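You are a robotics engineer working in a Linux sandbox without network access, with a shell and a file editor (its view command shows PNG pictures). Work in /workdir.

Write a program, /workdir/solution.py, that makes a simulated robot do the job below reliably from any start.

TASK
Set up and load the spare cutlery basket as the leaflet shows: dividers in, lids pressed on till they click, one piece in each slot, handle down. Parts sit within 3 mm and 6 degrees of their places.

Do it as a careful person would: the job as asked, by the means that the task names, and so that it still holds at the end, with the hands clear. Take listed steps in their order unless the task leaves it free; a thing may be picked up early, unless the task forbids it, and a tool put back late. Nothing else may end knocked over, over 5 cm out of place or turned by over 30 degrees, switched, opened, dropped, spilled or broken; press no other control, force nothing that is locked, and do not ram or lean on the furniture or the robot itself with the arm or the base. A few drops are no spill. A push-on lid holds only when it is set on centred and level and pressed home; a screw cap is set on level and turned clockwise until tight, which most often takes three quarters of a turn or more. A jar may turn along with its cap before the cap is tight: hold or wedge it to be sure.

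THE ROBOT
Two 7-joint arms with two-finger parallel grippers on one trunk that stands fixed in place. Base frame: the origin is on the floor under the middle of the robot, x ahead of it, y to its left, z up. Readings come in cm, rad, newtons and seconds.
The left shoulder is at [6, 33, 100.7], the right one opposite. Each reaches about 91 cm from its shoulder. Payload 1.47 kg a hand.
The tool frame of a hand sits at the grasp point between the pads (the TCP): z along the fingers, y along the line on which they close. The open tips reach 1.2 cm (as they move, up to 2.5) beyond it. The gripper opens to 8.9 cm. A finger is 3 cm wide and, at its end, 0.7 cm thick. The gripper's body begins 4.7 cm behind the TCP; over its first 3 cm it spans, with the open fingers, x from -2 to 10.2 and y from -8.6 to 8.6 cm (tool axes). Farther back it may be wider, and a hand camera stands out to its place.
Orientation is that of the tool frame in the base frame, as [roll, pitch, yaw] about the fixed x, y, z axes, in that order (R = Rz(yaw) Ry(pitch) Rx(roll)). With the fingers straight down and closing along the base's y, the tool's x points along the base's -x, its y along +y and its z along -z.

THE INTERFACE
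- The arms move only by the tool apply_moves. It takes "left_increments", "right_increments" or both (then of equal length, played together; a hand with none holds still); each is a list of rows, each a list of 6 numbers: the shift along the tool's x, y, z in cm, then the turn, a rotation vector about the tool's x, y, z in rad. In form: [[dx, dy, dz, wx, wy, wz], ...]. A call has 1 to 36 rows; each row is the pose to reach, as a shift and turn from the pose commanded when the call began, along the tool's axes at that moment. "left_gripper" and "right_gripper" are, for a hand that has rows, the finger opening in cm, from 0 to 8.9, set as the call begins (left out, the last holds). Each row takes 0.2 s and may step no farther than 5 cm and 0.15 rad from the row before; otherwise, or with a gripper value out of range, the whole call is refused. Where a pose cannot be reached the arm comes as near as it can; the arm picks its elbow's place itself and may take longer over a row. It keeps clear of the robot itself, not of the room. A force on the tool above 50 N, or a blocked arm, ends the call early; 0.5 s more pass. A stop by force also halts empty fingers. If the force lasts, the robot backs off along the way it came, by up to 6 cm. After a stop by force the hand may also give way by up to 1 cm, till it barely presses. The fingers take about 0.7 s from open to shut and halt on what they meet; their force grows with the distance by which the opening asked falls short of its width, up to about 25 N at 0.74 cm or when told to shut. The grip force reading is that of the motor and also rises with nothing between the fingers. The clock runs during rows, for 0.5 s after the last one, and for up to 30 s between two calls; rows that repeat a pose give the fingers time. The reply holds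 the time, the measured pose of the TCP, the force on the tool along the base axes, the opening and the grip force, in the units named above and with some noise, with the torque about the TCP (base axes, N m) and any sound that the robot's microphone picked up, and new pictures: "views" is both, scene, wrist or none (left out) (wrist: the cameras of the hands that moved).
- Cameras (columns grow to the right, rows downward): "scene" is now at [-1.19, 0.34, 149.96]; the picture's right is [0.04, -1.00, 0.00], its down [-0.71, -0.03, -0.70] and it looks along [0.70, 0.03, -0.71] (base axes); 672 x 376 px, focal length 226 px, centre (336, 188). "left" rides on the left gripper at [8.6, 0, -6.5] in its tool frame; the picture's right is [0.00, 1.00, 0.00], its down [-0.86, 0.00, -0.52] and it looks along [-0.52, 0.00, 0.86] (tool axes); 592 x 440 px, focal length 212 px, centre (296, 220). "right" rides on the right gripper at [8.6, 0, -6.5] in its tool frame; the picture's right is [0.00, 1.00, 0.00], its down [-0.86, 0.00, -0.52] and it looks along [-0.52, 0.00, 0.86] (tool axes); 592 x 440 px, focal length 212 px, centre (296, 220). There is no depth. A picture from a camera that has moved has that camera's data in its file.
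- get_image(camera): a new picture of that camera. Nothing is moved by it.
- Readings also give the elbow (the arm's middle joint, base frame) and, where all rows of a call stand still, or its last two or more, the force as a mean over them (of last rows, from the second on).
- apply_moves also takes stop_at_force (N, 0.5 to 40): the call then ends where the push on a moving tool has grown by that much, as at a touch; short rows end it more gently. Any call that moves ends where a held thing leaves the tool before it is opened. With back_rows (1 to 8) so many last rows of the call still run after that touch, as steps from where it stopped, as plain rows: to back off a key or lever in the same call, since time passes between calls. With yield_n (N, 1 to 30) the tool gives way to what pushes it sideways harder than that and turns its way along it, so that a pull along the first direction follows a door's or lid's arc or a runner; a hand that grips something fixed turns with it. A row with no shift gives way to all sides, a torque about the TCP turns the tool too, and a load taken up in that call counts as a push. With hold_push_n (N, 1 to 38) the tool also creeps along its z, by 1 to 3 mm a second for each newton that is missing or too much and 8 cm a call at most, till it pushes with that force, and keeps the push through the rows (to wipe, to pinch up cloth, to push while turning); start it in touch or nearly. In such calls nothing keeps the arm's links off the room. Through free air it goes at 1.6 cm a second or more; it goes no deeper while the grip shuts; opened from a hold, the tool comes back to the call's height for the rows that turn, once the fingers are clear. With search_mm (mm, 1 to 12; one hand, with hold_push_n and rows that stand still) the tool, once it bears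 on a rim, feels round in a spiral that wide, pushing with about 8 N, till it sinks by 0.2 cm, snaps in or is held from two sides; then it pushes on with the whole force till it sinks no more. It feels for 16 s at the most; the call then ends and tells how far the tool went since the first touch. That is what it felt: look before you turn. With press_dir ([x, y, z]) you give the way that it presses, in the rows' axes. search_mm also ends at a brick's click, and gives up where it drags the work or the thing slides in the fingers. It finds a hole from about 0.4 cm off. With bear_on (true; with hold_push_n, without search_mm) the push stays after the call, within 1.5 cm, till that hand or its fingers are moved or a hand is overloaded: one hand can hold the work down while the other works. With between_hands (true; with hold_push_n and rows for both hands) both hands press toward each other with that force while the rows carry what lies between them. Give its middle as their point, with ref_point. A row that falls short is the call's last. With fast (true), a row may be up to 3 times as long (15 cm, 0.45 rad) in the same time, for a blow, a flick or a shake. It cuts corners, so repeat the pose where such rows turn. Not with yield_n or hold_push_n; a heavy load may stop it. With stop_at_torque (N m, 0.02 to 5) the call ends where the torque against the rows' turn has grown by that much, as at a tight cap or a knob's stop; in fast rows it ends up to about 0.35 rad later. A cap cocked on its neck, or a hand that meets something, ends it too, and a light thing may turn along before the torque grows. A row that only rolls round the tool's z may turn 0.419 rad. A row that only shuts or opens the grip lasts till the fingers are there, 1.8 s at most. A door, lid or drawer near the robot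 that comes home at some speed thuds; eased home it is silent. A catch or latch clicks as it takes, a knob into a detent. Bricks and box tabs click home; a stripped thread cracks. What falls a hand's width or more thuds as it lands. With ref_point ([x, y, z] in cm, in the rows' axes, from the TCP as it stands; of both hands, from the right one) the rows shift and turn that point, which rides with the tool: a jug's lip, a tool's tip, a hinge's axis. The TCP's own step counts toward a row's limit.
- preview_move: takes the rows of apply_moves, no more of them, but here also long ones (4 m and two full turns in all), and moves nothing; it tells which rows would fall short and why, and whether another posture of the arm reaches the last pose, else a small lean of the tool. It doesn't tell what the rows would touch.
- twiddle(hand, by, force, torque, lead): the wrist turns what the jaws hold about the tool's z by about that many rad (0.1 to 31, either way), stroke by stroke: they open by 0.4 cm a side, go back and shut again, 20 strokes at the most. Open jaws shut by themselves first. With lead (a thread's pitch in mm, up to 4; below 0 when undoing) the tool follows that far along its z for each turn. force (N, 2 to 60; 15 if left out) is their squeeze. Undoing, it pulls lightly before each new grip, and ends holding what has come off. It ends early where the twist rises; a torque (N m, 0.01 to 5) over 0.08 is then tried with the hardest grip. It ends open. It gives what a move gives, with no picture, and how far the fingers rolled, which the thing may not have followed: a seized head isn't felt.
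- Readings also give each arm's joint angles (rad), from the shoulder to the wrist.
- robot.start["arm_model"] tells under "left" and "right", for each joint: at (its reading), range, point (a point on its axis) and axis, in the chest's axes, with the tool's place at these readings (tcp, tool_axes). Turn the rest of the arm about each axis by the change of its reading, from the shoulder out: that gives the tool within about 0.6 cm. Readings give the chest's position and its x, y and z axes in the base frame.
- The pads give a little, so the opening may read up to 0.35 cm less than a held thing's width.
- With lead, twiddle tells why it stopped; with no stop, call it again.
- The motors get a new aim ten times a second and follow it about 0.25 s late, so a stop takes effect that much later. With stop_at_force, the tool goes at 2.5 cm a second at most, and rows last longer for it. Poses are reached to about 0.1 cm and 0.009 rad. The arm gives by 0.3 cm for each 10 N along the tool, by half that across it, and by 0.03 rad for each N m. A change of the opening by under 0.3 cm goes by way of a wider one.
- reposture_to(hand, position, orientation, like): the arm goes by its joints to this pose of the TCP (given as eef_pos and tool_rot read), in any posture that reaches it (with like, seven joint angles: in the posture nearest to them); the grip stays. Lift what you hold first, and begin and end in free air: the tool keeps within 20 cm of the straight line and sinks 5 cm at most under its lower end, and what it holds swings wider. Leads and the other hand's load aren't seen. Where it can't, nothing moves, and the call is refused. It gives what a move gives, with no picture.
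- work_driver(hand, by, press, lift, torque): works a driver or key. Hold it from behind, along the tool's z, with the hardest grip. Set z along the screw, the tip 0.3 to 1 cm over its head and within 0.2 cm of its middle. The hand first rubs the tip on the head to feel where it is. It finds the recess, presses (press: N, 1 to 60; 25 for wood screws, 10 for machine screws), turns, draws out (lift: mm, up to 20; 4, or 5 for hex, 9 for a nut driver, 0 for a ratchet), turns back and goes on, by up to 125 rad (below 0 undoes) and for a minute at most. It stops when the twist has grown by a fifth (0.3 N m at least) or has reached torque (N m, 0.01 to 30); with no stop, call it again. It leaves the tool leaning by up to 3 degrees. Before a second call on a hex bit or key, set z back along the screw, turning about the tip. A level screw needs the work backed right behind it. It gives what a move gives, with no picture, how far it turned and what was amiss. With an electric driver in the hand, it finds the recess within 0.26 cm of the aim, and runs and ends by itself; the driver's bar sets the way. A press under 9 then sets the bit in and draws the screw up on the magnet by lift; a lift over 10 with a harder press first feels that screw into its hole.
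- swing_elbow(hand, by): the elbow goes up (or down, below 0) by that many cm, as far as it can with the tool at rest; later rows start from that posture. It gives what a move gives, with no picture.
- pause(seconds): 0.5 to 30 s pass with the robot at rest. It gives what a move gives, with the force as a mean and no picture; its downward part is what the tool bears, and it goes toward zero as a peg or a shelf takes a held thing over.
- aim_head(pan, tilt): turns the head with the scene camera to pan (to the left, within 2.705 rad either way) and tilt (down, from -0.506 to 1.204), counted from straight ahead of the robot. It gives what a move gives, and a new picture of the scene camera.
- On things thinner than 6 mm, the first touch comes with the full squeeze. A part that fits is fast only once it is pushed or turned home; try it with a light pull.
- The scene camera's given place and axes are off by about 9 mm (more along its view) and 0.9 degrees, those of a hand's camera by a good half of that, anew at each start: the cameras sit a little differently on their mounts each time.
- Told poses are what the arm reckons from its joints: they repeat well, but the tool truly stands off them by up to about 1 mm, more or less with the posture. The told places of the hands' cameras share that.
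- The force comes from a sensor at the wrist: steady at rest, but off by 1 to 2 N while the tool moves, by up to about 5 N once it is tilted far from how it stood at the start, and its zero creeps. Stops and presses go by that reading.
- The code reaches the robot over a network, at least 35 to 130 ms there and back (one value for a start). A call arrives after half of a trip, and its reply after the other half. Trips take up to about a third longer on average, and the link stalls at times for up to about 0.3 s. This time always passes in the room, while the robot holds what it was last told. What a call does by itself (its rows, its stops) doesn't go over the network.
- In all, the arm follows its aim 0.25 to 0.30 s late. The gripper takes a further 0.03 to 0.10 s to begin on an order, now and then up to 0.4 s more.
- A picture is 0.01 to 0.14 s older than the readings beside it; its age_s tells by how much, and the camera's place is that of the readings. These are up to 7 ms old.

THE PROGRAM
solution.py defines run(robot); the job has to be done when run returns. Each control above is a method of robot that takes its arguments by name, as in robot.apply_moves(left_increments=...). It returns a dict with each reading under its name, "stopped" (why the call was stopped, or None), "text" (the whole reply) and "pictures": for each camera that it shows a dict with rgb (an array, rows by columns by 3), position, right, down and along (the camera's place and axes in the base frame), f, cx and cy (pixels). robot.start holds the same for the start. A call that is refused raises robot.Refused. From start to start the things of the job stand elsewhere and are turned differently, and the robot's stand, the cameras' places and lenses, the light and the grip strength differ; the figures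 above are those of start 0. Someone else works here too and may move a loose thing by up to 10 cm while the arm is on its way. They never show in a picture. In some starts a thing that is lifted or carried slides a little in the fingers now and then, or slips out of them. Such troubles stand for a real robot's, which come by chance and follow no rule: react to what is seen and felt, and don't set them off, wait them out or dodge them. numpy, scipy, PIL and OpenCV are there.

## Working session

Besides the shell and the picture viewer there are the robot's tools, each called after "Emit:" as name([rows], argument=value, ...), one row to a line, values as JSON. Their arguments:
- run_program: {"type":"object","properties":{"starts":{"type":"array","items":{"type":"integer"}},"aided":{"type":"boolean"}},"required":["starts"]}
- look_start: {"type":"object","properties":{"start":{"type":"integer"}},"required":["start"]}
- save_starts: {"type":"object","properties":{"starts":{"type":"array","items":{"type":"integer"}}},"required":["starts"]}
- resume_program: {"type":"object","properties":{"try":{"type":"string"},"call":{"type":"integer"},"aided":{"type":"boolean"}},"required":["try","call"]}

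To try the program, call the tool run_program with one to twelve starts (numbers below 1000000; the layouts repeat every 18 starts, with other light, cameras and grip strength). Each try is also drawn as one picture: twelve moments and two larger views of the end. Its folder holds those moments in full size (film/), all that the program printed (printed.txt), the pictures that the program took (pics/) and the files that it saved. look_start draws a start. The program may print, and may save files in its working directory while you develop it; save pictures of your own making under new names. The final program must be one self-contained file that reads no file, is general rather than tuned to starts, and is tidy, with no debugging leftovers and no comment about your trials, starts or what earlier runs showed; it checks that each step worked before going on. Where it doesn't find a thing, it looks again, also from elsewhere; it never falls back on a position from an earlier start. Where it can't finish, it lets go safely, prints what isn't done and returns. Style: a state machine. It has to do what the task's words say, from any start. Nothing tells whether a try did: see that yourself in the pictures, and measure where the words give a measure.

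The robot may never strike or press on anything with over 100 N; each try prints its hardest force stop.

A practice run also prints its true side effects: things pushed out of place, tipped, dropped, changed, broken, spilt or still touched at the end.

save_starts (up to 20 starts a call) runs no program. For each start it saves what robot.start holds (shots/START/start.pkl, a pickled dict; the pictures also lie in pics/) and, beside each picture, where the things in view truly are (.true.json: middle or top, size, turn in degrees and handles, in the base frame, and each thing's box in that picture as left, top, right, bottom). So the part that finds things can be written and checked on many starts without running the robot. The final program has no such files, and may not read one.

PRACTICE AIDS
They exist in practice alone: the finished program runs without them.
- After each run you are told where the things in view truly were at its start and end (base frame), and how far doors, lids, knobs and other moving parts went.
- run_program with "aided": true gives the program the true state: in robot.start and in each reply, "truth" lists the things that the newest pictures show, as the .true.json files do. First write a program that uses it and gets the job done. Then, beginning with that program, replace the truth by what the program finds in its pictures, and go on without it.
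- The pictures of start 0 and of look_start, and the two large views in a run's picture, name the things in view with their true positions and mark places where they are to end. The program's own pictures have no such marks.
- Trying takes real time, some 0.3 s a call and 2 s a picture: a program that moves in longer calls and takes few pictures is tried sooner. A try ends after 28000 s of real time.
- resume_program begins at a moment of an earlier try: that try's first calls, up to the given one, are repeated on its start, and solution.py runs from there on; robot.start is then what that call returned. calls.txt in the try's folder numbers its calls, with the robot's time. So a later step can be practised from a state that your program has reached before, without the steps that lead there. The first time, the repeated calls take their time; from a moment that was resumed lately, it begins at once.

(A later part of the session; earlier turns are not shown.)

```bash
cd /workdir; wc -l src/*; cat src/a_head.py src/b_model.py
```

```text
  134 src/a_head.py
  327 src/b_model.py
  446 src/c_vision.py
  304 src/d_arm.py
  250 src/e_bench.py
  489 src/f_job.py
 1950 total
"""Set up and load the spare cutlery basket: dividers, lids, then the cutlery bay by bay.

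Lengths are in cm.  A pose is a 4 x 4 matrix, in the base frame unless its name says otherwise.
"""
from collections import namedtuple
from contextlib import suppress
from enum import Enum, auto
from functools import lru_cache
from itertools import product

import cv2
import numpy as np
from scipy.optimize import least_squares
from scipy.spatial.transform import Rotation


# ---------------------------------------------------------------- poses and boxes

Box = namedtuple("Box", "pose half")


def pose_of(place, axes):
    pose = np.eye(4)
    pose[:3, :3], pose[:3, 3] = axes, place
    return pose


def shift(x=0.0, y=0.0, z=0.0):
    return pose_of((x, y, z), np.eye(3))


def turn(axis, degrees):
    return pose_of((0, 0, 0), Rotation.from_euler(axis, degrees, degrees=True).as_matrix())


def nudge(step):
    """The pose for a shift and a rotation vector (six numbers)."""
    return pose_of(step[:3], Rotation.from_rotvec(step[3:6]).as_matrix())


def nudges(steps):
    poses = np.tile(np.eye(4), (len(steps), 1, 1))
    poses[:, :3, :3], poses[:, :3, 3] = Rotation.from_rotvec(steps[:, 3:]).as_matrix(), steps[:, :3]
    return poses


def inverse(pose):
    return pose_of(-pose[:3, 3] @ pose[:3, :3], pose[:3, :3].T)


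def step_between(first, second):
    """Shift and rotation vector from one pose to another, along the axes of the first."""
    change = inverse(first) @ second
    return np.r_[change[:3, 3], Rotation.from_matrix(change[:3, :3]).as_rotvec()]


def apart(first, second):
    """Distance and angle (degrees) between two poses."""
    step = step_between(first, second)
    return np.linalg.norm(step[:3]), np.degrees(np.linalg.norm(step[3:]))


def placed(pose, points):
    return np.asarray(points, float) @ pose[:3, :3].T + pose[:3, 3]


def placed_by_each(poses, points):
    return points @ poses[:, :3, :3].transpose(0, 2, 1) + poses[:, None, :3, 3]


def raised(pose, height):
    return shift(z=height) @ pose


def backed(tool, distance):
    """A tool's pose drawn back, as nearly upward as it can go without moving along its closing line."""
    closing = tool[:3, 1]
    return shift(*distance * unit((0, 0, 1) - closing[2] * closing)) @ tool


def heading(pose):
    return np.degrees(np.arctan2(pose[1, 0], pose[0, 0]))


def levelled(pose, z):
    """The same place and heading, level at the height z."""
    return shift(*pose[:2, 3], z) @ turn("z", heading(pose))


def unit(vectors):
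    return vectors / (np.linalg.norm(vectors, axis=-1, keepdims=True) + 1e-9)


def box(xs, ys, zs):
    spans = np.array([xs, ys, zs], float)
    return Box(shift(*spans.mean(1)), np.abs(spans[:, 1] - spans[:, 0]) / 2)


def boxes_at(pose, boxes, margin=0.0):
    return [Box(pose @ one.pose, one.half + margin) for one in boxes]


def hidden(eye, points, boxes):
    """Which points have a box between them and the eye."""
    covered = np.zeros(len(points), bool)
    for one in boxes:
        start = placed(inverse(one.pose), eye)
        ray = (points - eye) @ one.pose[:3, :3] + 1e-9
        ends = np.array([(-one.half - start) / ray, (one.half - start) / ray])
        enter, leave = ends.min(0).max(1), ends.max(0).min(1)
        covered |= (0 < enter) & (enter < leave) & (enter < 0.99)
    return covered


def clearance(points, boxes):
    """The least distance from any point to any box, negative inside."""
    least = 99.0
    for one in boxes:
        out = np.abs(placed(inverse(one.pose), points)) - one.half
        gaps = np.linalg.norm(np.maximum(out, 0), axis=1) + np.minimum(out.max(1), 0)
        least = min(least, gaps.min())
    return least


def skin(boxes, spacing=0.8):
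    """Points spread over the faces of some boxes."""
    points = []
    for one in boxes:
        ticks = [np.linspace(-half, half, int(2 * half / spacing) + 2) for half in one.half]
        grid = np.stack(np.meshgrid(*ticks), -1).reshape(-1, 3)
        points.append(placed(one.pose, grid[np.isclose(np.abs(grid), one.half).any(1)]))
    return np.vstack(points)


# ---------------------------------------------------------------- the parts and the hand

MAT_Z = 74.8

# Points on the edges of a part, each with the edge's direction, the way out of the part and the
# depth of the side wall below it.
Edges = namedtuple("Edges", "points along out wall")


def joined(parts):
    return Edges(*(np.concatenate(column) for column in zip(*parts)))


def edge(start, end, out, count, wall=0.0):
    start, end = np.array(start, float), np.array(end, float)
    points = start + (np.arange(count)[:, None] + 0.5) / count * (end - start)
    return Edges(points, np.tile(unit(end - start), (count, 1)),
                 np.tile(np.array(out, float), (count, 1)), np.full(count, wall))


def rectangle(x, half_x, half_y, z, counts, wall, hole=False):
    """The edges of a level face or hole, short of its corners."""
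    way, long_x, long_y = -1 if hole else 1, half_x - 0.12, half_y - 0.12
    sides = []
    for side in (1, -1):
        at_x, at_y = x + side * half_x, side * half_y
        sides.append(edge((x - long_x, at_y, z), (x + long_x, at_y, z), (0, way * side, 0), counts[0], wall))
        sides.append(edge((at_x, -long_y, z), (at_x, long_y, z), (way * side, 0, 0), counts[1], wall))
    return joined(sides)


def outline(solid, eye, rounding):
    """The silhouette of a box with rounded edges, without an end whose face is turned to the eye."""
    core, sides = solid.half - rounding, []
    for axis in range(3):
        across = [other for other in range(3) if other != axis]
        for signs in ((1, 1), (1, -1), (-1, 1), (-1, -1)):
            corner = np.zeros(3)
            corner[across] = signs
            middle, along = solid.pose[:3, 3] + corner * core, np.eye(3)[axis]
            out = unit(np.cross(along, middle - eye))
            out = out if out @ corner > 0 else -out
            if (out * corner)[across].min() >= 0 and corner[0] * unit(eye - middle)[0] < 0.28:
                middle, half = middle + rounding * out, along * (core[axis] - 0.08)
                sides.append(edge(middle - half, middle + half, out, 24 if core[axis] > 2 else 9))
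    return joined(sides)


def within(x, y, half_x, half_y):
    return (np.abs(x) <= half_x) & (np.abs(y) <= half_y)


def finger_tip(opening):
    """How far the fingers end beyond the TCP; they swing on links."""
    return np.sqrt(5.5 ** 2 - (opening / 2 - 0.9) ** 2) - 3.0


def hand_boxes(opening):
    """Body, camera, fingers and links, in the tool frame."""
    tip, gap = finger_tip(opening), opening / 2
    knuckle_y, knuckle_z = 5.1 + 1.05 * gap - 0.06 * gap ** 2, -4.0 - 0.3 * gap - 0.075 * gap ** 2
    boxes = [box((-2.3, 2.7), (-5.1, 5.1), (-17, -4.8)), box((-5.5, -2.3), (-1.8, 1.8), (-12.3, -8)),
             box((7.2, 10.6), (-2.2, 2.2), (-10, -6.6)), box((2.7, 7.2), (-0.8, 0.8), (-12.5, -9))]
    for side in (1, -1):
        boxes += [box((-1.5, 1.5), (side * gap, side * (gap + 0.7)), (tip - 1.2, tip)),
                  box((-1.5, 1.5), (side * gap, side * (gap + 1.4)), (tip - 4.9, tip - 1.2)),
                  box((-1.3, 1.3), (side * gap, side * (gap + 2.9)), (tip - 7.2, tip - 4.9)),
                  box((-0.7, 0.7), (side * (gap + 2), side * knuckle_y), (knuckle_z - 2, knuckle_z + 0.65))]
    return boxes


@lru_cache(None)
def hand_skin(opening):
    """Points on the hand, closest together on the fingers."""
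    boxes = hand_boxes(opening)
    return np.vstack([skin(boxes, 0.9), skin([one for one in boxes if one.pose[2, 3] > -2.5], 0.35)])


def tool_over(x, z, lean, depth=2.45):
    """A tool pose whose axis runs down through (x, 0, z), depth beyond the TCP.

    The fingers close along y and point toward +x by lean degrees; the camera is on the +x side.
    """
    return shift(x, 0, z) @ turn("y", -lean) @ turn("x", 180) @ shift(z=-depth)


def corner_drop(lean):
    """How far a leaning finger's lower corner lies below the middle of its tip."""
    return 1.5 * abs(np.sin(np.radians(lean)))


class Grip(namedtuple("Grip", "tool dislike width opening slack last", defaults=(0.0, 0.0, 0.4, True))):
    """A way to hold a part.

    It has the tool's pose in the part's frame, how much less it is liked, the part's width there, how wide
    the fingers open, how far short they may stop, and whether the part can be put in its place so held.
    """

    @property
    def sink(self):
        """How much farther the finger tips reach once they have shut."""
        return max(finger_tip(self.width) - finger_tip(self.opening), 0.0)


# Each kind of part below tells its colour (tint), its solid boxes and those of its holder, the edges to
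# look for from an eye, the turns (flips) that leave it the same, the grips that suit it where it lies,
# the last grips for putting it in, and its poses when it is laid on the mat or offered to the other hand.
# A grey part's pattern is 1 on its pale top face, which lies at the height top, and -1 on what is darker
# beside it.


class Basket:
    """Its frame lies under its middle, with x away from the robot and y toward its handle."""

    name, tint = "basket", "grey"
    floor, top = 0.4, 7.9
    bays, grooves = (9.0, 3.0, -3.0, -9.0), (6.0, 0.0, -6.0)
    body = [box((-6.55, 6.55), (-12.47, 12.47), (0, top)), box((-3.1, 3.1), (12.47, 14.9), (6.0, 7.4))]

    def __init__(self):
        self.boxes = [box((side * 5.75, side * 6.25), (y - 0.6, y + 0.6), (self.top, self.top + 0.7))
                      for side in (1, -1) for y in self.bays]
        ledge, end = self.top, self.top - 0.23
        self.rim = joined([one for side in (1, -1) for one in (
            edge((side * 6.55, -12.2, ledge), (side * 6.55, 12.2, ledge), (side, 0, 0), 60, 0.5),
            edge((side * 5.17, -11.7, ledge), (side * 5.17, 11.7, ledge), (-side, 0, 0), 50, 7.0),
            edge((-4.9, side * 12.47, end), (4.9, side * 12.47, end), (0, side, 0), 30, 0.8),
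            edge((-4.9, side * 11.97, end), (4.9, side * 11.97, end), (0, -side, 0), 20, 7.0))])

    def edges(self, eye):
        return self.rim

    def pattern(self, x, y):
        rim = within(x, y, 6.4, 12.3) & ~within(x, y, 5.3, 11.8)
        return 1.0 * rim - (within(x, y, 7.9, 13.6) & ~within(x, y, 6.8, 12.7))


class Divider:
    """Its frame lies under its middle, with x along it.  Its top has a broad band without holes."""

    name, tint, flips = "divider", "grey", (0, 180)
    top = 7.3
    boxes = [box((-5.1, 5.1), (-0.2, 0.2), (0, top))]
    holder = [box((end * 3.0, end * 5.2), (side * 0.25, side * 0.7), (0, 1.5)) for end in (1, -1) for side in (1, -1)]
    holes = np.array([(x, 0, z) for x in np.arange(-4.4, 4.5, 0.8).clip(-4.3, 4.3) for z in np.arange(1.1, 5.7, 0.9)])
    rim = joined([edge((-4.5, 0, top), (4.5, 0, top), (0, 0, 1), 9), edge((-4.5, 0, 0), (4.5, 0, 0), (0, 0, -1), 9),
                  edge((5.1, 0, 1), (5.1, 0, top), (1, 0, 0), 9), edge((-5.1, 0, 1), (-5.1, 0, top), (-1, 0, 0), 9)])
    upside_down = shift(z=2 * holes[:, 2].mean()) @ turn("x", 180)
    lying = [turn("z", way) @ shift(z=z) @ turn("x", side * roll) @ shift(z=-3.65)
             for way in (0, 180) for side in (1, -1) for roll, z in ((90, 0.2), (65, 1.7), (115, 1.7))]

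    def edges(self, eye):
        return rectangle(0, 5.1, 0.2, self.top, (24, 8), self.top)

    def pattern(self, x, y):
        return 1.0 * within(x, y, 5.0, 0.14) - (within(x, y, 6.2, 0.75) & ~within(x, y, 5.3, 0.35))

    def by_top(self, x, lean, depth, dislike):
        return Grip(tool_over(x, self.top - depth, lean), dislike, 0.4, 2.4, last=-3 < x < 2)

    def by_edges(self, pose, x, way, give, depth):
        """From above, across the top and the bottom edge; the hand rolls by up to give degrees less than the plate."""
        face = shift(x, 0, self.top / 2) @ turn("x", -90 if pose[2, 1] > 0 else 90) @ turn("z", way)
        roll = np.degrees(np.arcsin(np.clip((pose @ face)[2, 1], -1, 1)))
        spared = np.clip(roll, -give, give)
        tool = face @ turn("x", -spared) @ tool_over(0, 0, 0, finger_tip(self.top))
        overlap = self.top / 2 * abs(np.sin(np.radians(spared)))
        lowest = placed(pose @ tool, hand_skin(self.top))[:, 2].min()
        depth = min(depth, (lowest - floor_under(self, pose)) / max(-(pose @ tool)[2, 2], 0.1) - overlap)
        dislike = 1.2 - depth + 0.01 * give if abs(roll) < 40 and depth > 0 else np.inf
        return Grip(tool @ shift(z=depth + overlap), dislike, 7.15, 8.7, max(depth, 0.4), False)

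    def grips(self, pose):
        """By the upper edge; less deep or nearer an end if something leans there; across the edges if it lies."""
        pinches = self.last_grips() + [self.by_top(x, lean, depth, 1.0 + 0.15 * abs(x) + 0.7 * (2.3 - depth))
                                       for x, lean in ((0, 15), (0, 0), (2.5, 15), (-2.5, 15), (4.2, 0), (-4.2, 15))
                                       for depth in (2, 1.3)]
        if pose[2, 2] < 0:
            pinches = [grip._replace(tool=shift(z=self.top) @ turn("x", 180) @ grip.tool, last=False)
                       for grip in pinches]
        return pinches + [self.by_edges(pose, *choice)
                          for choice in product((3.5, -3.5, 4.3, -4.3), (0, 180), (0, 25), (1.0, 0.4))]

    def last_grips(self):
        return [self.by_top(0.0, 15, 2.3, 0.0), self.by_top(-1.0, 28, 2.3, 0.4), self.by_top(1.0, 0, 2.3, 0.6)]

    def offers(self, side):
        return [shift(0, y, z) @ turn("z", way) @ turn("x", -roll * side) @ shift(z=-self.top / 2)
                for y, z, way, roll in product((-8, 0, 8), (13, 17), (-25, 0, 25), (35, 55, 90))]


class Lid:
    """Its frame lies under its middle, with x along it; a block stands at each end."""

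    name, tint, flips = "lid", "grey", (0, 180)
    top, slots = 0.8, (3.25, 0.0, -3.25)
    boxes = [box((-5.25, 5.25), (-2.85, 2.85), (0, top)),
             box((5.25, 6.7), (-1.4, 1.4), (0, 2.2)), box((-6.7, -5.25), (-1.4, 1.4), (0, 2.2))]
    holder, lying = [], [turn("z", way) for way in (0, 60, -60)]

    def edges(self, eye):
        return joined([rectangle(0, 5.25, 2.85, self.top, (22, 16), self.top)]
                      + [rectangle(x, 0.575, 0.825, self.top, (4, 6), self.top, hole=True) for x in self.slots]
                      + [rectangle(x, 0.725, 1.4, 2.2, (3, 5), 2.2) for x in (5.97, -5.97)])

    def pattern(self, x, y):
        from_slot = np.min([np.abs(x - slot) for slot in self.slots], 0)
        plate = within(x, y, 5.1, 2.65) & ~within(from_slot, y, 0.7, 0.95)
        beside = within(x, y, 5.0, 4.0) & (np.abs(y) > 3.4)
        return 1.0 * plate - (beside | within(from_slot, y, 0.45, 0.7))

    def grips(self, pose):
        return self.last_grips()

    def last_grips(self):
        return [Grip(tool_over(-6.5, z, lean), dislike, 2.8, 4.4)
                for z, lean, dislike in ((1.3, 20, 0.0), (1.25, 30, 0.4), (1.15, 0, 0.5))]


class Head:
    """The steel of a piece of cutlery, by the corners (x, y) of half its outline."""

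    tint, boxes = "grey", []

    def __init__(self, corners):
        corners = np.c_[corners, np.zeros(len(corners))]
        self.length, self.width = corners[-1, 0], 2 * corners[:, 1].max()
        self.rim = joined([edge(start * mirror, end * mirror, np.cross((0, 0, 1), unit(end - start)) * mirror,
                                int(np.linalg.norm(end - start) / 0.25) + 1)
                           for start, end in zip(corners, corners[1:]) for mirror in ((1, 1, 1), (1, -1, 1))])

    def edges(self, eye):
        return self.rim


def fork_head(neck, shoulder, tines, tip, half_width):
    return Head([(neck, 0.28), (shoulder, 0.3), (tines, half_width), (tip, half_width - 0.12)])


def spoon_head(neck, middle, half_length, half_width):
    angles = np.linspace(np.pi - np.arcsin(0.3 / half_width), 0, 14)
    return Head([(neck, 0.28), *zip(middle + half_length * np.cos(angles), half_width * np.sin(angles))])


class Piece:
    """A kind of cutlery.  Its frame lies at the handle's end, x toward the head, z out of the hollow.

    The head is gripped at head_at, and bulges below the handle by bulge.
    """

    width, half_thickness, on_rails, flips = 1.35, 0.45, 1.4, (0,)

    def __init__(self, name, tint, handle, head, head_at, bulge):
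        self.name, self.tint, self.handle, self.head, self.head_at = name, tint, handle, head, head_at
        self.length = length = head.length
        thick, half = self.half_thickness, head.width / 2
        tip = 0.65 * half if bulge else half
        self.boxes = [box((0, handle), (-self.width / 2, self.width / 2), (-thick, thick)),
                      box((handle, length - 1.0), (-half, half), (-thick - bulge, thick)),
                      box((length - 1.0, length), (-tip, tip), (-thick, thick))]
        self.holder = [box((x - 0.3, x + 0.3), (-2.7, 2.7), (-self.on_rails, -thick)) for x in (1.3, handle + 0.7)]
        self.lying = [turn("z", way) @ shift(-length / 2, 0, thick) for way in (90, -90)]
        self.rivets = joined([edge((x + side, -0.08, 0.35), (x + side, 0.08, 0.35), (-np.sign(side), 0, 0), 5)
                              for x in (2.35, 7.18) for side in (0.16, -0.16)])

    def edges(self, eye):
        return outline(self.boxes[0], eye, 0.15)

    def grips(self, pose):
        """By the handle, with the camera toward the head or away from it, clear of the mat or of the rails."""
        deep = np.clip(MAT_Z + 0.15 - placed(pose, (4, 0, 0))[2], -0.95, -0.3)
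        holds = ((3.8, 0, 28, 0.0), (3.8, 0, 17, 0.3), (4.0, 180, 0, 0.3), (4.0, 180, -15, 0.6),
                 (2.0, 0, 28, 0.9), (5.5, 0, 28, 0.9), (5.5, 180, -15, 1.2))
        return [Grip(shift(x) @ turn("z", way) @ tool_over(0, lowest + corner_drop(lean), lean), dislike + more,
                     self.width, 2.8, max(-0.2 - lowest, 0.4), False)
                for lowest, more in ((deep, 0.0), (-0.3, 0.8)) for x, way, lean, dislike in holds]

    def last_grips(self):
        """Across the head, leaning so that the piece can be stood on its handle from above."""
        return [Grip(turn("z", 180) @ tool_over(-self.head_at, 0, lean, depth=1.0), dislike,
                     self.head.width, self.head.width + 1.2) for lean, dislike in ((55, 0.0), (50, 0.3), (46, 0.8))]

    def offers(self, side):
        return [shift(0, y, 7) @ turn("z", way * side) @ shift(-9) for y in range(-12, 13, 6) for way in (90, 108)]


def floor_under(kind, pose):
    """The height of what a part lies on: the mat, or the lower table beside it."""
    return min(MAT_Z, placed(pose, skin(kind.boxes[:1], 99))[:, 2].min())


BASKET, DIVIDER, LID = Basket(), Divider(), Lid()
# How far the mouth of a slot lies above the basket's floor.
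MOUTH = BASKET.top + LID.top - BASKET.floor


class Assembly:
    """The basket with the dividers and lids that are in it, as (kind, pose in its frame)."""

    tint = "grey"

    def __init__(self, parts):
        self.boxes, edges = list(BASKET.boxes), [BASKET.rim]
        for kind, pose in parts:
            own = kind.edges(None)
            self.boxes += boxes_at(pose, kind.boxes)
            edges.append(own._replace(points=placed(pose, own.points)))
        self.all = joined(edges)

    def edges(self, eye):
        return self.all


# One kind for each bay, from the basket's handle on.
PIECES = (Piece("dinner fork", "blue", 10.5, fork_head(11.2, 13.95, 15.2, 19.6, 1.26), 17.9, 0.0),
          Piece("soup spoon", "red", 10.5, spoon_head(11.2, 16.2, 2.8, 1.8), 16.3, 0.3),
          Piece("cake fork", "yellow", 9.6, fork_head(10.2, 10.9, 11.8, 15.2, 0.96), 14.0, 0.0),
          Piece("coffee spoon", "green", 9.6, spoon_head(10.2, 12.7, 2.1, 1.26), 12.7, 0.1))

# The leaflet's steps in their order; place is in the basket's frame.  Each bay is filled from the back.
Step = namedtuple("Step", "label kind place")
STEPS = ([Step(f"divider {index + 1}", DIVIDER, shift(0, y, BASKET.floor)) for index, y in enumerate(BASKET.grooves)]
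         + [Step(f"lid {index + 1}", LID, shift(0, y, BASKET.top)) for index, y in enumerate(BASKET.bays)]
         + [Step(f"{piece.name} {index + 1}", piece, shift(x, y, BASKET.floor) @ turn("y", -90))
            for piece, y in zip(PIECES, BASKET.bays) for index, x in enumerate(LID.slots)])
```

```bash
cd /workdir; cat src/c_vision.py
```

```text
# ---------------------------------------------------------------- seeing

# Weights of red, green and blue that bring a colour out against the brown mat and the wood.
TINTS = {"grey": (-0.5, 0, 1), "blue": (-0.5, 0, 0.5), "red": (0.45, -1, 0.55), "yellow": (-0.45, 1, -0.55),
         "green": (-0.45, 1, -0.55), "orange": (0.5, 0, -0.5)}
# The middle and half width of a colour's hues (degrees), and its least saturation.
HUES = {"blue": (224, 26, 0.30), "red": (-3, 15, 0.28), "yellow": (52, 16, 0.55), "green": (122, 44, 0.20)}

# The least likeness at which a divider's holes count as seen.
PLAIN_MESH = 0.36

# A part's pose, and the share of its edges in view that the picture bears out.
Fit = namedtuple("Fit", "pose share")


class View:
    """A picture of a hand camera, with the camera's and the tool's pose."""

    def __init__(self, picture, tool, opening, correction):
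        axes = np.array([picture["right"], picture["down"], picture["along"]], float).T
        self.told = pose_of(picture["position"], Rotation.from_matrix(axes).as_matrix())
        self.camera, self.tool = self.told @ correction, tool
        self.focal, self.centre = picture["f"], np.array([picture["cx"], picture["cy"]]) - 0.5
        rgb = np.asarray(picture["rgb"], np.float32)
        self.rgb = cv2.GaussianBlur(rgb, (0, 0), 0.7)
        self.sharp = cv2.cvtColor(self.rgb, cv2.COLOR_RGB2YCrCb)
        self.hand = boxes_at(tool, [one for one in hand_boxes(opening) if one.pose[0, 3] < 2], 0.15)

    def project(self, points, camera=None):
        local = placed(inverse(self.camera if camera is None else camera), points)
        return local[..., :2] / np.maximum(local[..., 2:], 0.01) * self.focal + self.centre

    def on_level(self, pixels, z):
        """Where the rays through some pixels meet the level z."""
        rays = np.c_[(pixels - self.centre) / self.focal, np.ones(len(pixels))] @ self.camera[:3, :3].T
        return self.camera[:3, 3] + rays * (z - self.camera[2, 3]) / np.minimum(rays[:, 2:], -1e-3)

    def shows(self, points, boxes=(), camera=None):
        """Which points are in the picture, with neither the hand nor these boxes before them."""
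        camera = self.camera if camera is None else camera
        pixels = self.project(points, camera)
        inside = (pixels > 3).all(1) & (pixels < np.array(self.rgb.shape[1::-1]) - 4).all(1)
        return inside & ~hidden(camera[:3, 3], points, self.hand + list(boxes))

    def tint(self, name):
        return self.rgb @ np.array(TINTS[name], np.float32)

    def tint_at(self, name, points):
        return sample(self.tint(name), self.project(points)[None])[0]

    def coloured(self, name):
        """The pixels that have a handle's colour."""
        middle, width, least = HUES[name]
        red, green, blue = cv2.split(self.rgb)
        hue = np.degrees(np.arctan2(3 ** 0.5 * (green - blue), 2 * red - green - blue))
        saturation = np.ptp(self.rgb, axis=2) / (self.rgb.max(2) + 10)
        amount = self.tint(name) * ((np.abs((hue - middle + 180) % 360 - 180) < width) & (saturation > least))
        return amount > np.maximum(0.35 * cv2.dilate(amount, np.ones((9, 9))), 11)


def sample(image, pixels):
    pixels = pixels.astype(np.float32)
    return cv2.remap(image, pixels[..., 0], pixels[..., 1], cv2.INTER_CUBIC, borderMode=cv2.BORDER_REPLICATE)


def drops_across(image, pixels, normals, reach):
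    """Offsets along each normal, in quarter pixels, and by how much the image falls there."""
    offsets = np.arange(-reach - 0.5, reach + 0.51, 0.25)
    line = pixels[:, None] + offsets[:, None] * normals[:, None]
    sideways = (normals[:, ::-1] * (0.7, -0.7))[:, None]
    profile = (sample(image, line - sideways) + sample(image, line) + sample(image, line + sideways)) / 3
    return offsets[2:-2], profile[:, :-4] - profile[:, 4:]


def lock_on(image, pixels, normals, reach):
    """Offsets along the normals for the shift, turn and scale that best lay the edges on the image."""
    offsets, drops = drops_across(image, pixels, normals, 2 * reach)
    drops = np.clip(cv2.GaussianBlur(drops, (0, 0), sigmaX=3, sigmaY=0.01), -4, 12)
    arms = pixels - pixels.mean(0)
    arms /= np.sqrt((arms ** 2).sum(1).mean())
    effects = np.c_[normals, (arms[:, ::-1] * (1, -1) * normals).sum(1), (arms * normals).sum(1)]
    best, size = np.zeros(4), reach
    for count in (2 * int(reach / 1.5) + 1, 7):
        wide, narrow = np.linspace(-size, size, count), np.linspace(-size, size, 7) * (0.4 if size > 2 else 1)
        tries = best + np.stack(np.meshgrid(wide, wide, narrow, narrow), -1).reshape(-1, 4)
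        columns = np.clip(np.rint((tries @ effects.T - offsets[0]) * 4).astype(int), 0, len(offsets) - 1)
        scores = drops[np.arange(len(pixels)), columns].mean(1) - 0.02 * np.linalg.norm(tries, axis=1)
        best, size = tries[scores.argmax()], 1.5
    return effects @ best


def match_edges(view, camera, pose, kind, screens, reach):
    """Look for a part's edges in a picture: widely by its colour, or closely by sharp contrast.

    Gives the points found (part's frame), their pixels and normals, and how many were looked for.
    """
    edges = kind.edges(placed(inverse(pose), camera[:3, 3]))

    def seen(points):
        return view.project(placed(pose, points), camera)

    pixels = seen(edges.points)
    normals = unit(seen(edges.points + 0.01 * edges.along) - pixels)[:, ::-1] * (1, -1)
    normals *= np.sign(((seen(edges.points + 0.01 * edges.out) - pixels) * normals).sum(1))[:, None]
    beside = placed(pose, edges.points + 0.08 * edges.out + (0, 0, 0.03))
    own = boxes_at(pose, kind.boxes) if kind.tint == "grey" else []
    usable = view.shows(beside, list(screens) + own, camera)
    wall = ((seen(edges.points - edges.wall[:, None] * (0, 0, 1)) - pixels) * normals).sum(1)
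    if reach < 2:
        usable &= (wall < 0.4) | (wall > 2.5)
    points, pixels, normals = edges.points[usable], pixels[usable], normals[usable]
    if len(points) < 12:
        return points[:0], pixels[:0], normals[:0], len(edges.points)
    if reach < 2:
        offsets, drops = drops_across(view.sharp, pixels, normals, reach)
        strength, least = np.linalg.norm(drops, axis=2), 4.0
    else:
        tint = view.tint(kind.tint)
        pixels = pixels + normals * lock_on(tint, pixels, normals, reach)[:, None]
        offsets, strength = drops_across(tint, pixels, normals, 2.0)
        least = 2.5
    peak = strength[:, 1:-1].argmax(1) + 1
    before, top, after = (strength[np.arange(len(peak)), peak + step] for step in (-1, 0, 1))
    found = (top >= before) & (top >= after) & (top > least)
    offset = offsets[peak] + 0.125 * (before - after) / np.minimum(before - 2 * top + after, -1e-6)
    return points[found], (pixels + normals * offset[:, None])[found], normals[found], len(points)


def fit_edges(views, arrange, kind, spread, screens, reach, start=0.0):
    """Find the numbers for which a part's edges lie on those in the pictures.

    arrange(view, numbers) gives the camera's and the part's pose; spread is how far each number may
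    lie from zero.  Gives the numbers and, for each view, the share of the edge points that agree.
    """
    scaled = start / spread
    for radius in (reach, 3.0, 1.6, 1.3):
        matches = [match_edges(view, *arrange(view, scaled * spread), kind, screens, radius) for view in views]
        weight = 0.13 * np.sqrt(sum(len(match[0]) for match in matches) / len(views) + 1)

        def misses(values):
            gaps = []
            for view, (points, pixels, normals, _) in zip(views, matches):
                camera, pose = arrange(view, values * spread)
                gaps.append(((view.project(placed(pose, points), camera) - pixels) * normals).sum(1))
            return gaps

        def softened(values):
            gaps = np.concatenate(misses(values))
            return np.r_[gaps / (1 + (gaps / 0.4) ** 2) ** 0.25, weight * values]

        scaled = least_squares(softened, scaled, max_nfev=25).x
    shares = [(np.abs(gaps) < 0.9).sum() / match[3] for gaps, match in zip(misses(scaled), matches)]
    return scaled * spread, shares


def in_radians(spread):
    return np.r_[spread[:3], np.radians(spread[3:])]


def refine(views, pose, kind, spread, screens=(), reach=8.0, pivot=np.eye(4)):
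    """Fit a part's pose to some pictures; spread is in cm and degrees, along the pivot's axes in the part."""
    def arrange(view, numbers):
        return view.camera, pose @ pivot @ nudge(numbers) @ inverse(pivot)

    numbers, shares = fit_edges(views, arrange, kind, in_radians(spread), screens, reach)
    return Fit(arrange(views[0], numbers)[1], np.mean(shares))


def surest(fits):
    return max(fits, key=lambda fit: fit.share, default=Fit(None, 0.0))


def match_piece(views, pose, piece, pivot, spans, screens=(), head=True):
    """Try all slides and tilts of a piece in its upright plane; gives the pose that best fits the colours.

    spans are the most that it may have gone along its length, out of its face, and round the pivot.
    """
    ticks = [size * np.arange(-round(span / size), round(span / size) + 1) for span, size in zip(spans, (0.15, 0.2, 1))]
    steps = np.stack(np.meshgrid(*ticks), -1).reshape(-1, 3)
    poses = pose @ pivot @ nudges(steps * (1, 1, np.pi / 180) @ np.eye(6)[[0, 2, 4]]) @ inverse(pivot)
    scores = -np.linalg.norm(steps * (1.0, 2.0, 0.15), axis=1)
    for view in views:
        handle = piece.edges(placed(inverse(pose), view.camera[:3, 3]))
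        for tint, edges in [(piece.tint, handle), (piece.tint, piece.rivets)] + [("grey", piece.head.rim)] * head:
            usable = view.shows(placed(pose, edges.points), screens)
            if usable.any():
                image, points, out = view.tint(tint), edges.points[usable], 0.17 * edges.out[usable]
                inner, outer = (sample(image, view.project(placed_by_each(poses, side)))
                                for side in (points - out, points + out))
                scores += np.clip((inner - outer) / max(np.percentile(inner - outer, 99), 10), -0.3, 1).sum(1)
    return poses[scores.argmax()]


def lying_pose(view, pose, piece):
    """A piece's pose from close above; its size tells whether it lies on its rails, the mat or the table."""
    pose, middle = levelled(pose, pose[2, 3]), shift(piece.handle / 2)
    eye = placed(inverse(pose), view.camera[:3, 3])
    pose = match_piece([view], pose, piece, middle @ turn("x", -np.degrees(eye[1] / eye[2])), (1.4, 2.4, 0))
    return refine([view], pose, piece, (0.1, 0.3, 0.05, 0.01, 0.01, 1), reach=4.0, pivot=middle).pose


def twist_of(view, pose, piece):
    """By how many degrees a piece is turned about its length, from the slant of its handle's end."""
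    xs, ys = np.arange(-0.45, 0.6, 0.02), np.linspace(-0.45, 0.45, 11)
    face = np.stack(np.meshgrid(xs, ys, [piece.half_thickness], indexing="ij"), -1)[:, :, 0]
    colour = sample(view.tint(piece.tint), view.project(placed(pose, face)))
    off, on = colour[:5].mean(0), colour[-8:].mean(0)
    lengths = 0.02 * np.clip(1.6 * (colour - off) / np.maximum(on - off, 1) - 0.3, 0, 1).sum(0)
    eye = placed(inverse(pose), view.camera[:3, 3])
    return np.degrees(np.polyfit(ys, lengths, 1)[0] * eye[2] / eye[0])


def calibrate(views, basket):
    """How a camera truly sits on its mount, and the basket's pose, from several views of the rim.

    In each posture the hand may also stand a little off its readings.  The camera's place along its
    view is the least sure, so the fit begins from several.
    """
    def arrange(view, numbers):
        astray = shift(*numbers[12:].reshape(-1, 3)[views.index(view)])
        return astray @ view.told @ nudge(numbers), basket @ nudge(numbers[6:])

    spread = np.r_[in_radians((0.7, 0.7, 1.2, 1, 1, 1)), in_radians((0.7, 0.7, 0.02, 0.01, 0.01, 1)),
                   np.full(3 * len(views), 0.07)]
    results = []
    for along in (0.0, -1.5, -3.0, 1.5):
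        numbers, shares = along * np.eye(len(spread))[2], [0.0]
        for count in range(1, len(views) + 1):
            reach = 18.0 if count == 1 else 10.0
            numbers, shares = fit_edges(views[:count], arrange, BASKET, spread, (), reach, numbers)
        results.append((nudge(numbers), Fit(basket @ nudge(numbers[6:]), min(shares))))
    return max(results, key=lambda result: result[1].share)


def scan(view, kind, centre, size, headings):
    """Where a grey part's pattern lies in a stretch of the table, as (likeness, pose), best first."""
    cell = 0.15 if kind is DIVIDER else 0.25
    xs, ys = (middle + np.arange(-half, half, cell) for middle, half in zip(centre, size))
    points = np.stack([*np.meshgrid(xs, ys, indexing="ij"), np.full((len(xs), len(ys)), MAT_Z + kind.top)], -1)
    coarse = points[::3, ::3]
    open_to_view = view.shows(coarse.reshape(-1, 3)).reshape(coarse.shape[:2]).astype(np.float32)
    mask = cv2.resize(open_to_view, points.shape[1::-1], interpolation=cv2.INTER_NEAREST)
    image = sample(view.tint("grey"), view.project(points)) * mask
    across, along = np.meshgrid(*[np.arange(-15, 15.01, cell)] * 2)
    best, best_heading = np.full(image.shape, -1.0), np.zeros(image.shape)

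    def summed(picture, kernel):
        return cv2.filter2D(picture, -1, kernel, borderType=cv2.BORDER_CONSTANT)

    for degrees in headings:
        cos, sin = np.cos(np.radians(degrees)), np.sin(np.radians(degrees))
        signs = kind.pattern(cos * along + sin * across, cos * across - sin * along)
        border = int(min(np.argwhere(signs).min(), len(signs) - 1 - np.argwhere(signs).max()))
        signs = signs[border:len(signs) - border, border:len(signs) - border]
        means, spreads, cover = [], 0.0, 1.0
        for kernel in ((signs > 0), (signs < 0)):
            kernel = (kernel / kernel.sum()).astype(np.float32)
            seen = np.maximum(summed(mask, kernel), 1e-3)
            means.append(summed(image, kernel) / seen)
            spreads = spreads + np.maximum(summed(image ** 2, kernel) / seen - means[-1] ** 2, 0)
            cover = np.minimum(cover, seen)
        contrast = means[0] - means[1]
        likeness = np.where(cover > 0.6, contrast / np.sqrt(contrast ** 2 + 2 * spreads + 100), -1)
        best_heading[likeness > best] = degrees
        best = np.maximum(best, likeness)
    peaks = np.argwhere((best > 0.4) & (best == cv2.dilate(best, np.ones((int(3 / cell) + 1,) * 2))))
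    found = [(best[i, j], shift(xs[i], ys[j], MAT_Z) @ turn("z", best_heading[i, j])) for i, j in peaks]
    return sorted(found, key=lambda one: -one[0])


def guess_baskets(view, centre):
    """Rough poses that the basket may have, each with y toward the end that looks more orange."""
    handle = [(x, y, 6.9) for x in (-1.5, 0, 1.5) for y in np.arange(13.4, 15.3, 0.3)]
    return [max((pose, pose @ turn("z", 180)),
                key=lambda one: np.percentile(view.tint_at("orange", placed(one, handle)), 80))
            for likeness, pose in scan(view, BASKET, centre, (30, 45), range(-88, 92, 4))[:3] if likeness > 0.5]


def find_handles(view, piece):
    """Rough poses of the pieces of one kind that lie on the table, by the colour of their handles."""
    z = MAT_Z + piece.on_rails
    count, labels = cv2.connectedComponents(view.coloured(piece.tint).astype(np.uint8))
    poses = []
    for label in 1 + np.flatnonzero(np.bincount(labels.ravel(), minlength=count)[1:] > 60):
        points = view.on_level(np.argwhere(labels == label)[:, ::-1].astype(float), z)[:, :2]
        along, across = np.linalg.eigh(np.cov(points.T))[1].T[::-1]
        (start, end), (left, right) = (np.percentile(points @ axis, (0.5, 99.5)) for axis in (along, across))
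        if 0.8 < (end - start) / piece.handle < 1.2 and 0.7 < right - left < 2.6:
            middle = along * (start + end) / 2 + across * (left + right) / 2
            poses.append(shift(*middle, z) @ turn("z", np.degrees(np.arctan2(along[1], along[0])))
                         @ shift(-piece.handle / 2))
    return poses


def head_likeness(view, piece, pose, screens):
    """How much greyer the place of the head is than the table just beside it."""
    def greyness(across):
        lengths = np.linspace(piece.handle + 0.4, piece.head_at, 16)
        points = placed(pose, [(x, side * across, 0) for x in lengths for side in (1, -1)])
        red, _, blue = sample(view.rgb, view.project(points)[None])[0].T
        return np.where(view.shows(points, screens), (blue - red) / (blue + red + 20), np.nan)

    gain = greyness(0.12) - greyness(piece.head.width / 2 + 0.5)
    return np.nanmedian(gain) if np.isfinite(gain).sum() > 8 else 0.04


def has_colour(view, kind, pose):
    """Whether the top face of a part at this pose has the part's colour."""
    if kind in PIECES:
        face = placed(pose, [(x, 0, kind.half_thickness) for x in (1, 3.5, 5, 6, 8.5)])
        return np.median(view.tint_at(kind.tint, face)) > 8
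    face = placed(pose, [(x, 0, kind.top) for x in (-4.5, -2.2, -1.2, 1.2, 2.2, 4.5)])
    red, _, blue = np.median(sample(view.rgb, view.project(face)[None])[0], axis=0)
    return 0.85 * red - 6 < blue < 1.45 * red + 10


def stands_out(view, piece, pose):
    """Whether a piece's handle shows above the grey lid: by its own colour, or in shadow by any pure one."""
    face = placed(pose, [(MOUTH + x, y, piece.half_thickness) for x in (0.5, 0.75, 1.0) for y in (-0.3, 0, 0.3)])
    rgb = sample(view.rgb, view.project(face)[None])[0]
    return np.median(np.ptp(rgb, axis=1) / (rgb.max(1) + 15) + view.tint_at(piece.tint, face) / 50) > 0.6


def find_parts(view, kind, centre, size, screens, expected=None):
    """The poses of the loose parts of one kind in a stretch of the table, the surest first.

    Only a close look, at a part that is expected there, tells its height and how it tilts.
    """
    hints, free = ([], 0.1) if expected is None else ([expected], 1.0)
    fits = []
    if kind in PIECES:
        for pose in find_handles(view, kind) + hints:
            fit = refine([view], pose, kind, (1, 1, 0.6 * free, 2 * free, 3 * free, 5), screens, 5.0,
                         shift(kind.handle / 2))
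            both = (fit.pose, fit.pose @ shift(kind.handle) @ turn("z", 180))
            fits.append(Fit(max(both, key=lambda one: head_likeness(view, kind, one, screens)), fit.share))
    else:
        step, spread = (6, (1, 1, 0.5, 3, 3, 6)) if kind is LID else (3, (1, 1, 0.05, 0.1, 0.3, 3))
        guesses = scan(view, kind, centre, size, range(0, 180, step))[:12]
        for pose in [pose for likeness, pose in guesses if likeness > 0.75] + hints:
            if clearance(placed(pose, [(0, 0, 1)]), screens) > 2.5:
                fits.append(refine([view], pose, kind, spread, screens, 4.0))
    poses, least = [], 0.3 if kind in PIECES else 0.85 if kind is DIVIDER and expected is None else 0.6
    for pose, share in sorted(fits, key=lambda fit: -fit.share):
        middle = placed(pose, [kind.boxes[0].pose[:3, 3]])
        taken = [one for other in poses for one in boxes_at(other, kind.boxes)]
        inside = (np.abs(middle[0, :2] - centre) < size).all()
        if share > least and inside and has_colour(view, kind, pose) and clearance(middle, screens + taken) > 0.5:
            poses.append(pose)
    return poses


def stray_grey(view, known, table):
    """A picture a third the size: 1 for grey that no known box explains, -1 for bare table, 0 if unsure."""
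    rows, columns = np.mgrid[1:view.rgb.shape[0]:3, 1:view.rgb.shape[1]:3]
    points = view.on_level(np.c_[columns.ravel(), rows.ravel()], MAT_Z - 1)
    bare = within(*placed(inverse(table.pose), points).T[:2], *table.half[:2])
    bare[bare] = ~hidden(view.camera[:3, 3], points[bare], view.hand + boxes_at(np.eye(4), known, 0.25))
    red, _, blue = cv2.split(view.rgb[rows, columns])
    bare = bare.reshape(rows.shape) & (red < 235)
    bare[[0, -1]] = bare[:, [0, -1]] = False
    blueness = np.log((blue + 8) / (red + 8))
    usual = np.percentile(blueness[bare], 35) if bare.any() else 0.0
    return (np.clip((blueness - usual - 0.27) / 0.1, -1, 1) * bare).astype(np.float32)


def stray_spots(views, known, table):
    """The places on the table with the most grey that no known box explains, the likeliest first."""
    xs, ys = (np.arange(-half, half, 0.5) for half in table.half[:2])
    points = placed(table.pose, np.stack([*np.meshgrid(xs, ys, indexing="ij"), np.ones((len(xs), len(ys)))], -1))
    grey = np.max([sample(stray_grey(view, known, table), (view.project(points) - 1) / 3) for view in views], 0)
    amount = cv2.GaussianBlur(cv2.erode(np.maximum(grey, 0), np.ones((2, 2))), (0, 0), 6)
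    peaks = np.argwhere((amount > 0.02) & (amount == cv2.dilate(amount, np.ones((21, 21)))))
    return [points[i, j] for i, j in sorted(peaks, key=lambda peak: -amount[tuple(peak)])]


def anneal(score, guesses, spread, first_tries):
    """The pose near some guesses that scores best, by random tries in ever narrower circles."""
    random, poses = np.random.default_rng(0), np.array(guesses)
    for size in np.geomspace(1, 0.04, 14):
        steps = random.normal(size=(first_tries if size == 1 else 1500, 6)) * in_radians(spread) * size
        poses = np.concatenate([poses, poses[random.integers(len(poses), size=len(steps))] @ nudges(steps)])
        poses = poses[np.argsort(-score(poses))[:int(150 * size)]]
    return poses[0]


def mesh_likeness(view, poses):
    """For each pose of a divider, how plainly its holes and its outline show: 0 if not at all, 1 at most."""
    def colours(points):
        return sample(view.sharp, view.project(placed_by_each(faces, points)))

    def differing(spot, others):
        usual = np.mean(others, axis=0)
        contrast = np.linalg.norm(spot - usual, axis=2)
        roughness = 1.5 * np.linalg.norm(others - usual, axis=3).mean(0)
        return np.maximum((contrast - roughness) / (contrast + roughness + 15), 0).mean(1)

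    faces, normals, holes, rim = poses.copy(), poses[:, :3, 1], DIVIDER.holes, DIVIDER.rim
    facing = (unit(view.camera[:3, 3] - placed_by_each(poses, holes).mean(1)) * normals).sum(1)
    faces[:, :3, 3] += 0.2 * np.sign(facing)[:, None] * normals
    bars = [colours(holes + (x, 0, z)) for x, z in ((-0.38, 0), (0.38, 0), (0, -0.44), (0, 0.44))]
    border = [colours(rim.points - depth * rim.out) for depth in (0.12, 0.4)]
    likeness = 0.6 * differing(colours(holes), bars) + 0.4 * differing(colours(rim.points + 0.25 * rim.out), border)
    return likeness * np.clip(4 * np.abs(facing) - 1, 0, 1)


def match_mesh(views, pose, pivot, spread):
    """Fit a divider, either way up, to pictures of its face; spread is along the axes of the pivot."""
    def likeness(poses):
        return np.array([mesh_likeness(view, poses) for view in views])

    def score(pivots):
        moved = np.linalg.norm(placed_by_each(pivots @ offset, corners) - placed(pose, corners), axis=2)
        return likeness(pivots @ offset).mean(0) - 0.02 * moved.mean(1)

    offset, corners = inverse(pivot) @ pose, DIVIDER.holes[[0, 5, -6, -1]]
    best = anneal(score, [pivot], spread, 10000) @ offset
    both = np.array([best, best @ DIVIDER.upside_down])
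    return Fit(both[np.argmax(likeness(both).mean(0) + (0.02, 0))], likeness(both).max())


def find_fallen(views, kind, spot, known, table):
    """The pose of a divider or lid that lies or leans anyhow near a spot, or None."""
    def covering(poses):
        """How much stray grey the part's plate covers."""
        points, scores = placed_by_each(poses, face), 0.0
        for view, image in zip(views, images):
            facing = np.abs((unit(view.camera[:3, 3] - poses[:, :3, 3]) * poses[:, :3, across]).sum(1))
            scores = scores + (facing + 0.1) * sample(image, (view.project(points) - 1) / 3).mean(1)
        return scores

    plate, most = kind.boxes[0], 90 if kind is DIVIDER else 45
    across, images = plate.half.argmin(), [stray_grey(view, known, table) for view in views]
    ticks = [[0.0] if axis == across else np.linspace(-0.93, 0.93, 9) * half for axis, half in enumerate(plate.half)]
    face = np.stack(np.meshgrid(*ticks), -1).reshape(-1, 3)
    tilts = [turn("z", way) @ turn("x", roll) for way in range(0, 180, 15) for roll in range(-most, most, 15)]
    guesses = [shift(*spot[:2], MAT_Z + 0.5 + np.abs(tilt[2, :3]) @ plate.half) @ tilt for tilt in tilts]
    middle = anneal(covering, guesses, (2, 1.5, 1.5, 12, 8, 12), 6000)
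    pose = middle @ inverse(plate.pose)
    if kind is DIVIDER:
        pose, share = match_mesh(views, pose, middle, (0.4, 0.3, 0.4, 4, 3, 4))
    else:
        pose, share = refine(views, pose, kind, (0.5, 0.5, 0.5, 5, 5, 5), known, 6.0, plate.pose)
    return pose if share > (PLAIN_MESH if kind is DIVIDER else 0.6) else None
```

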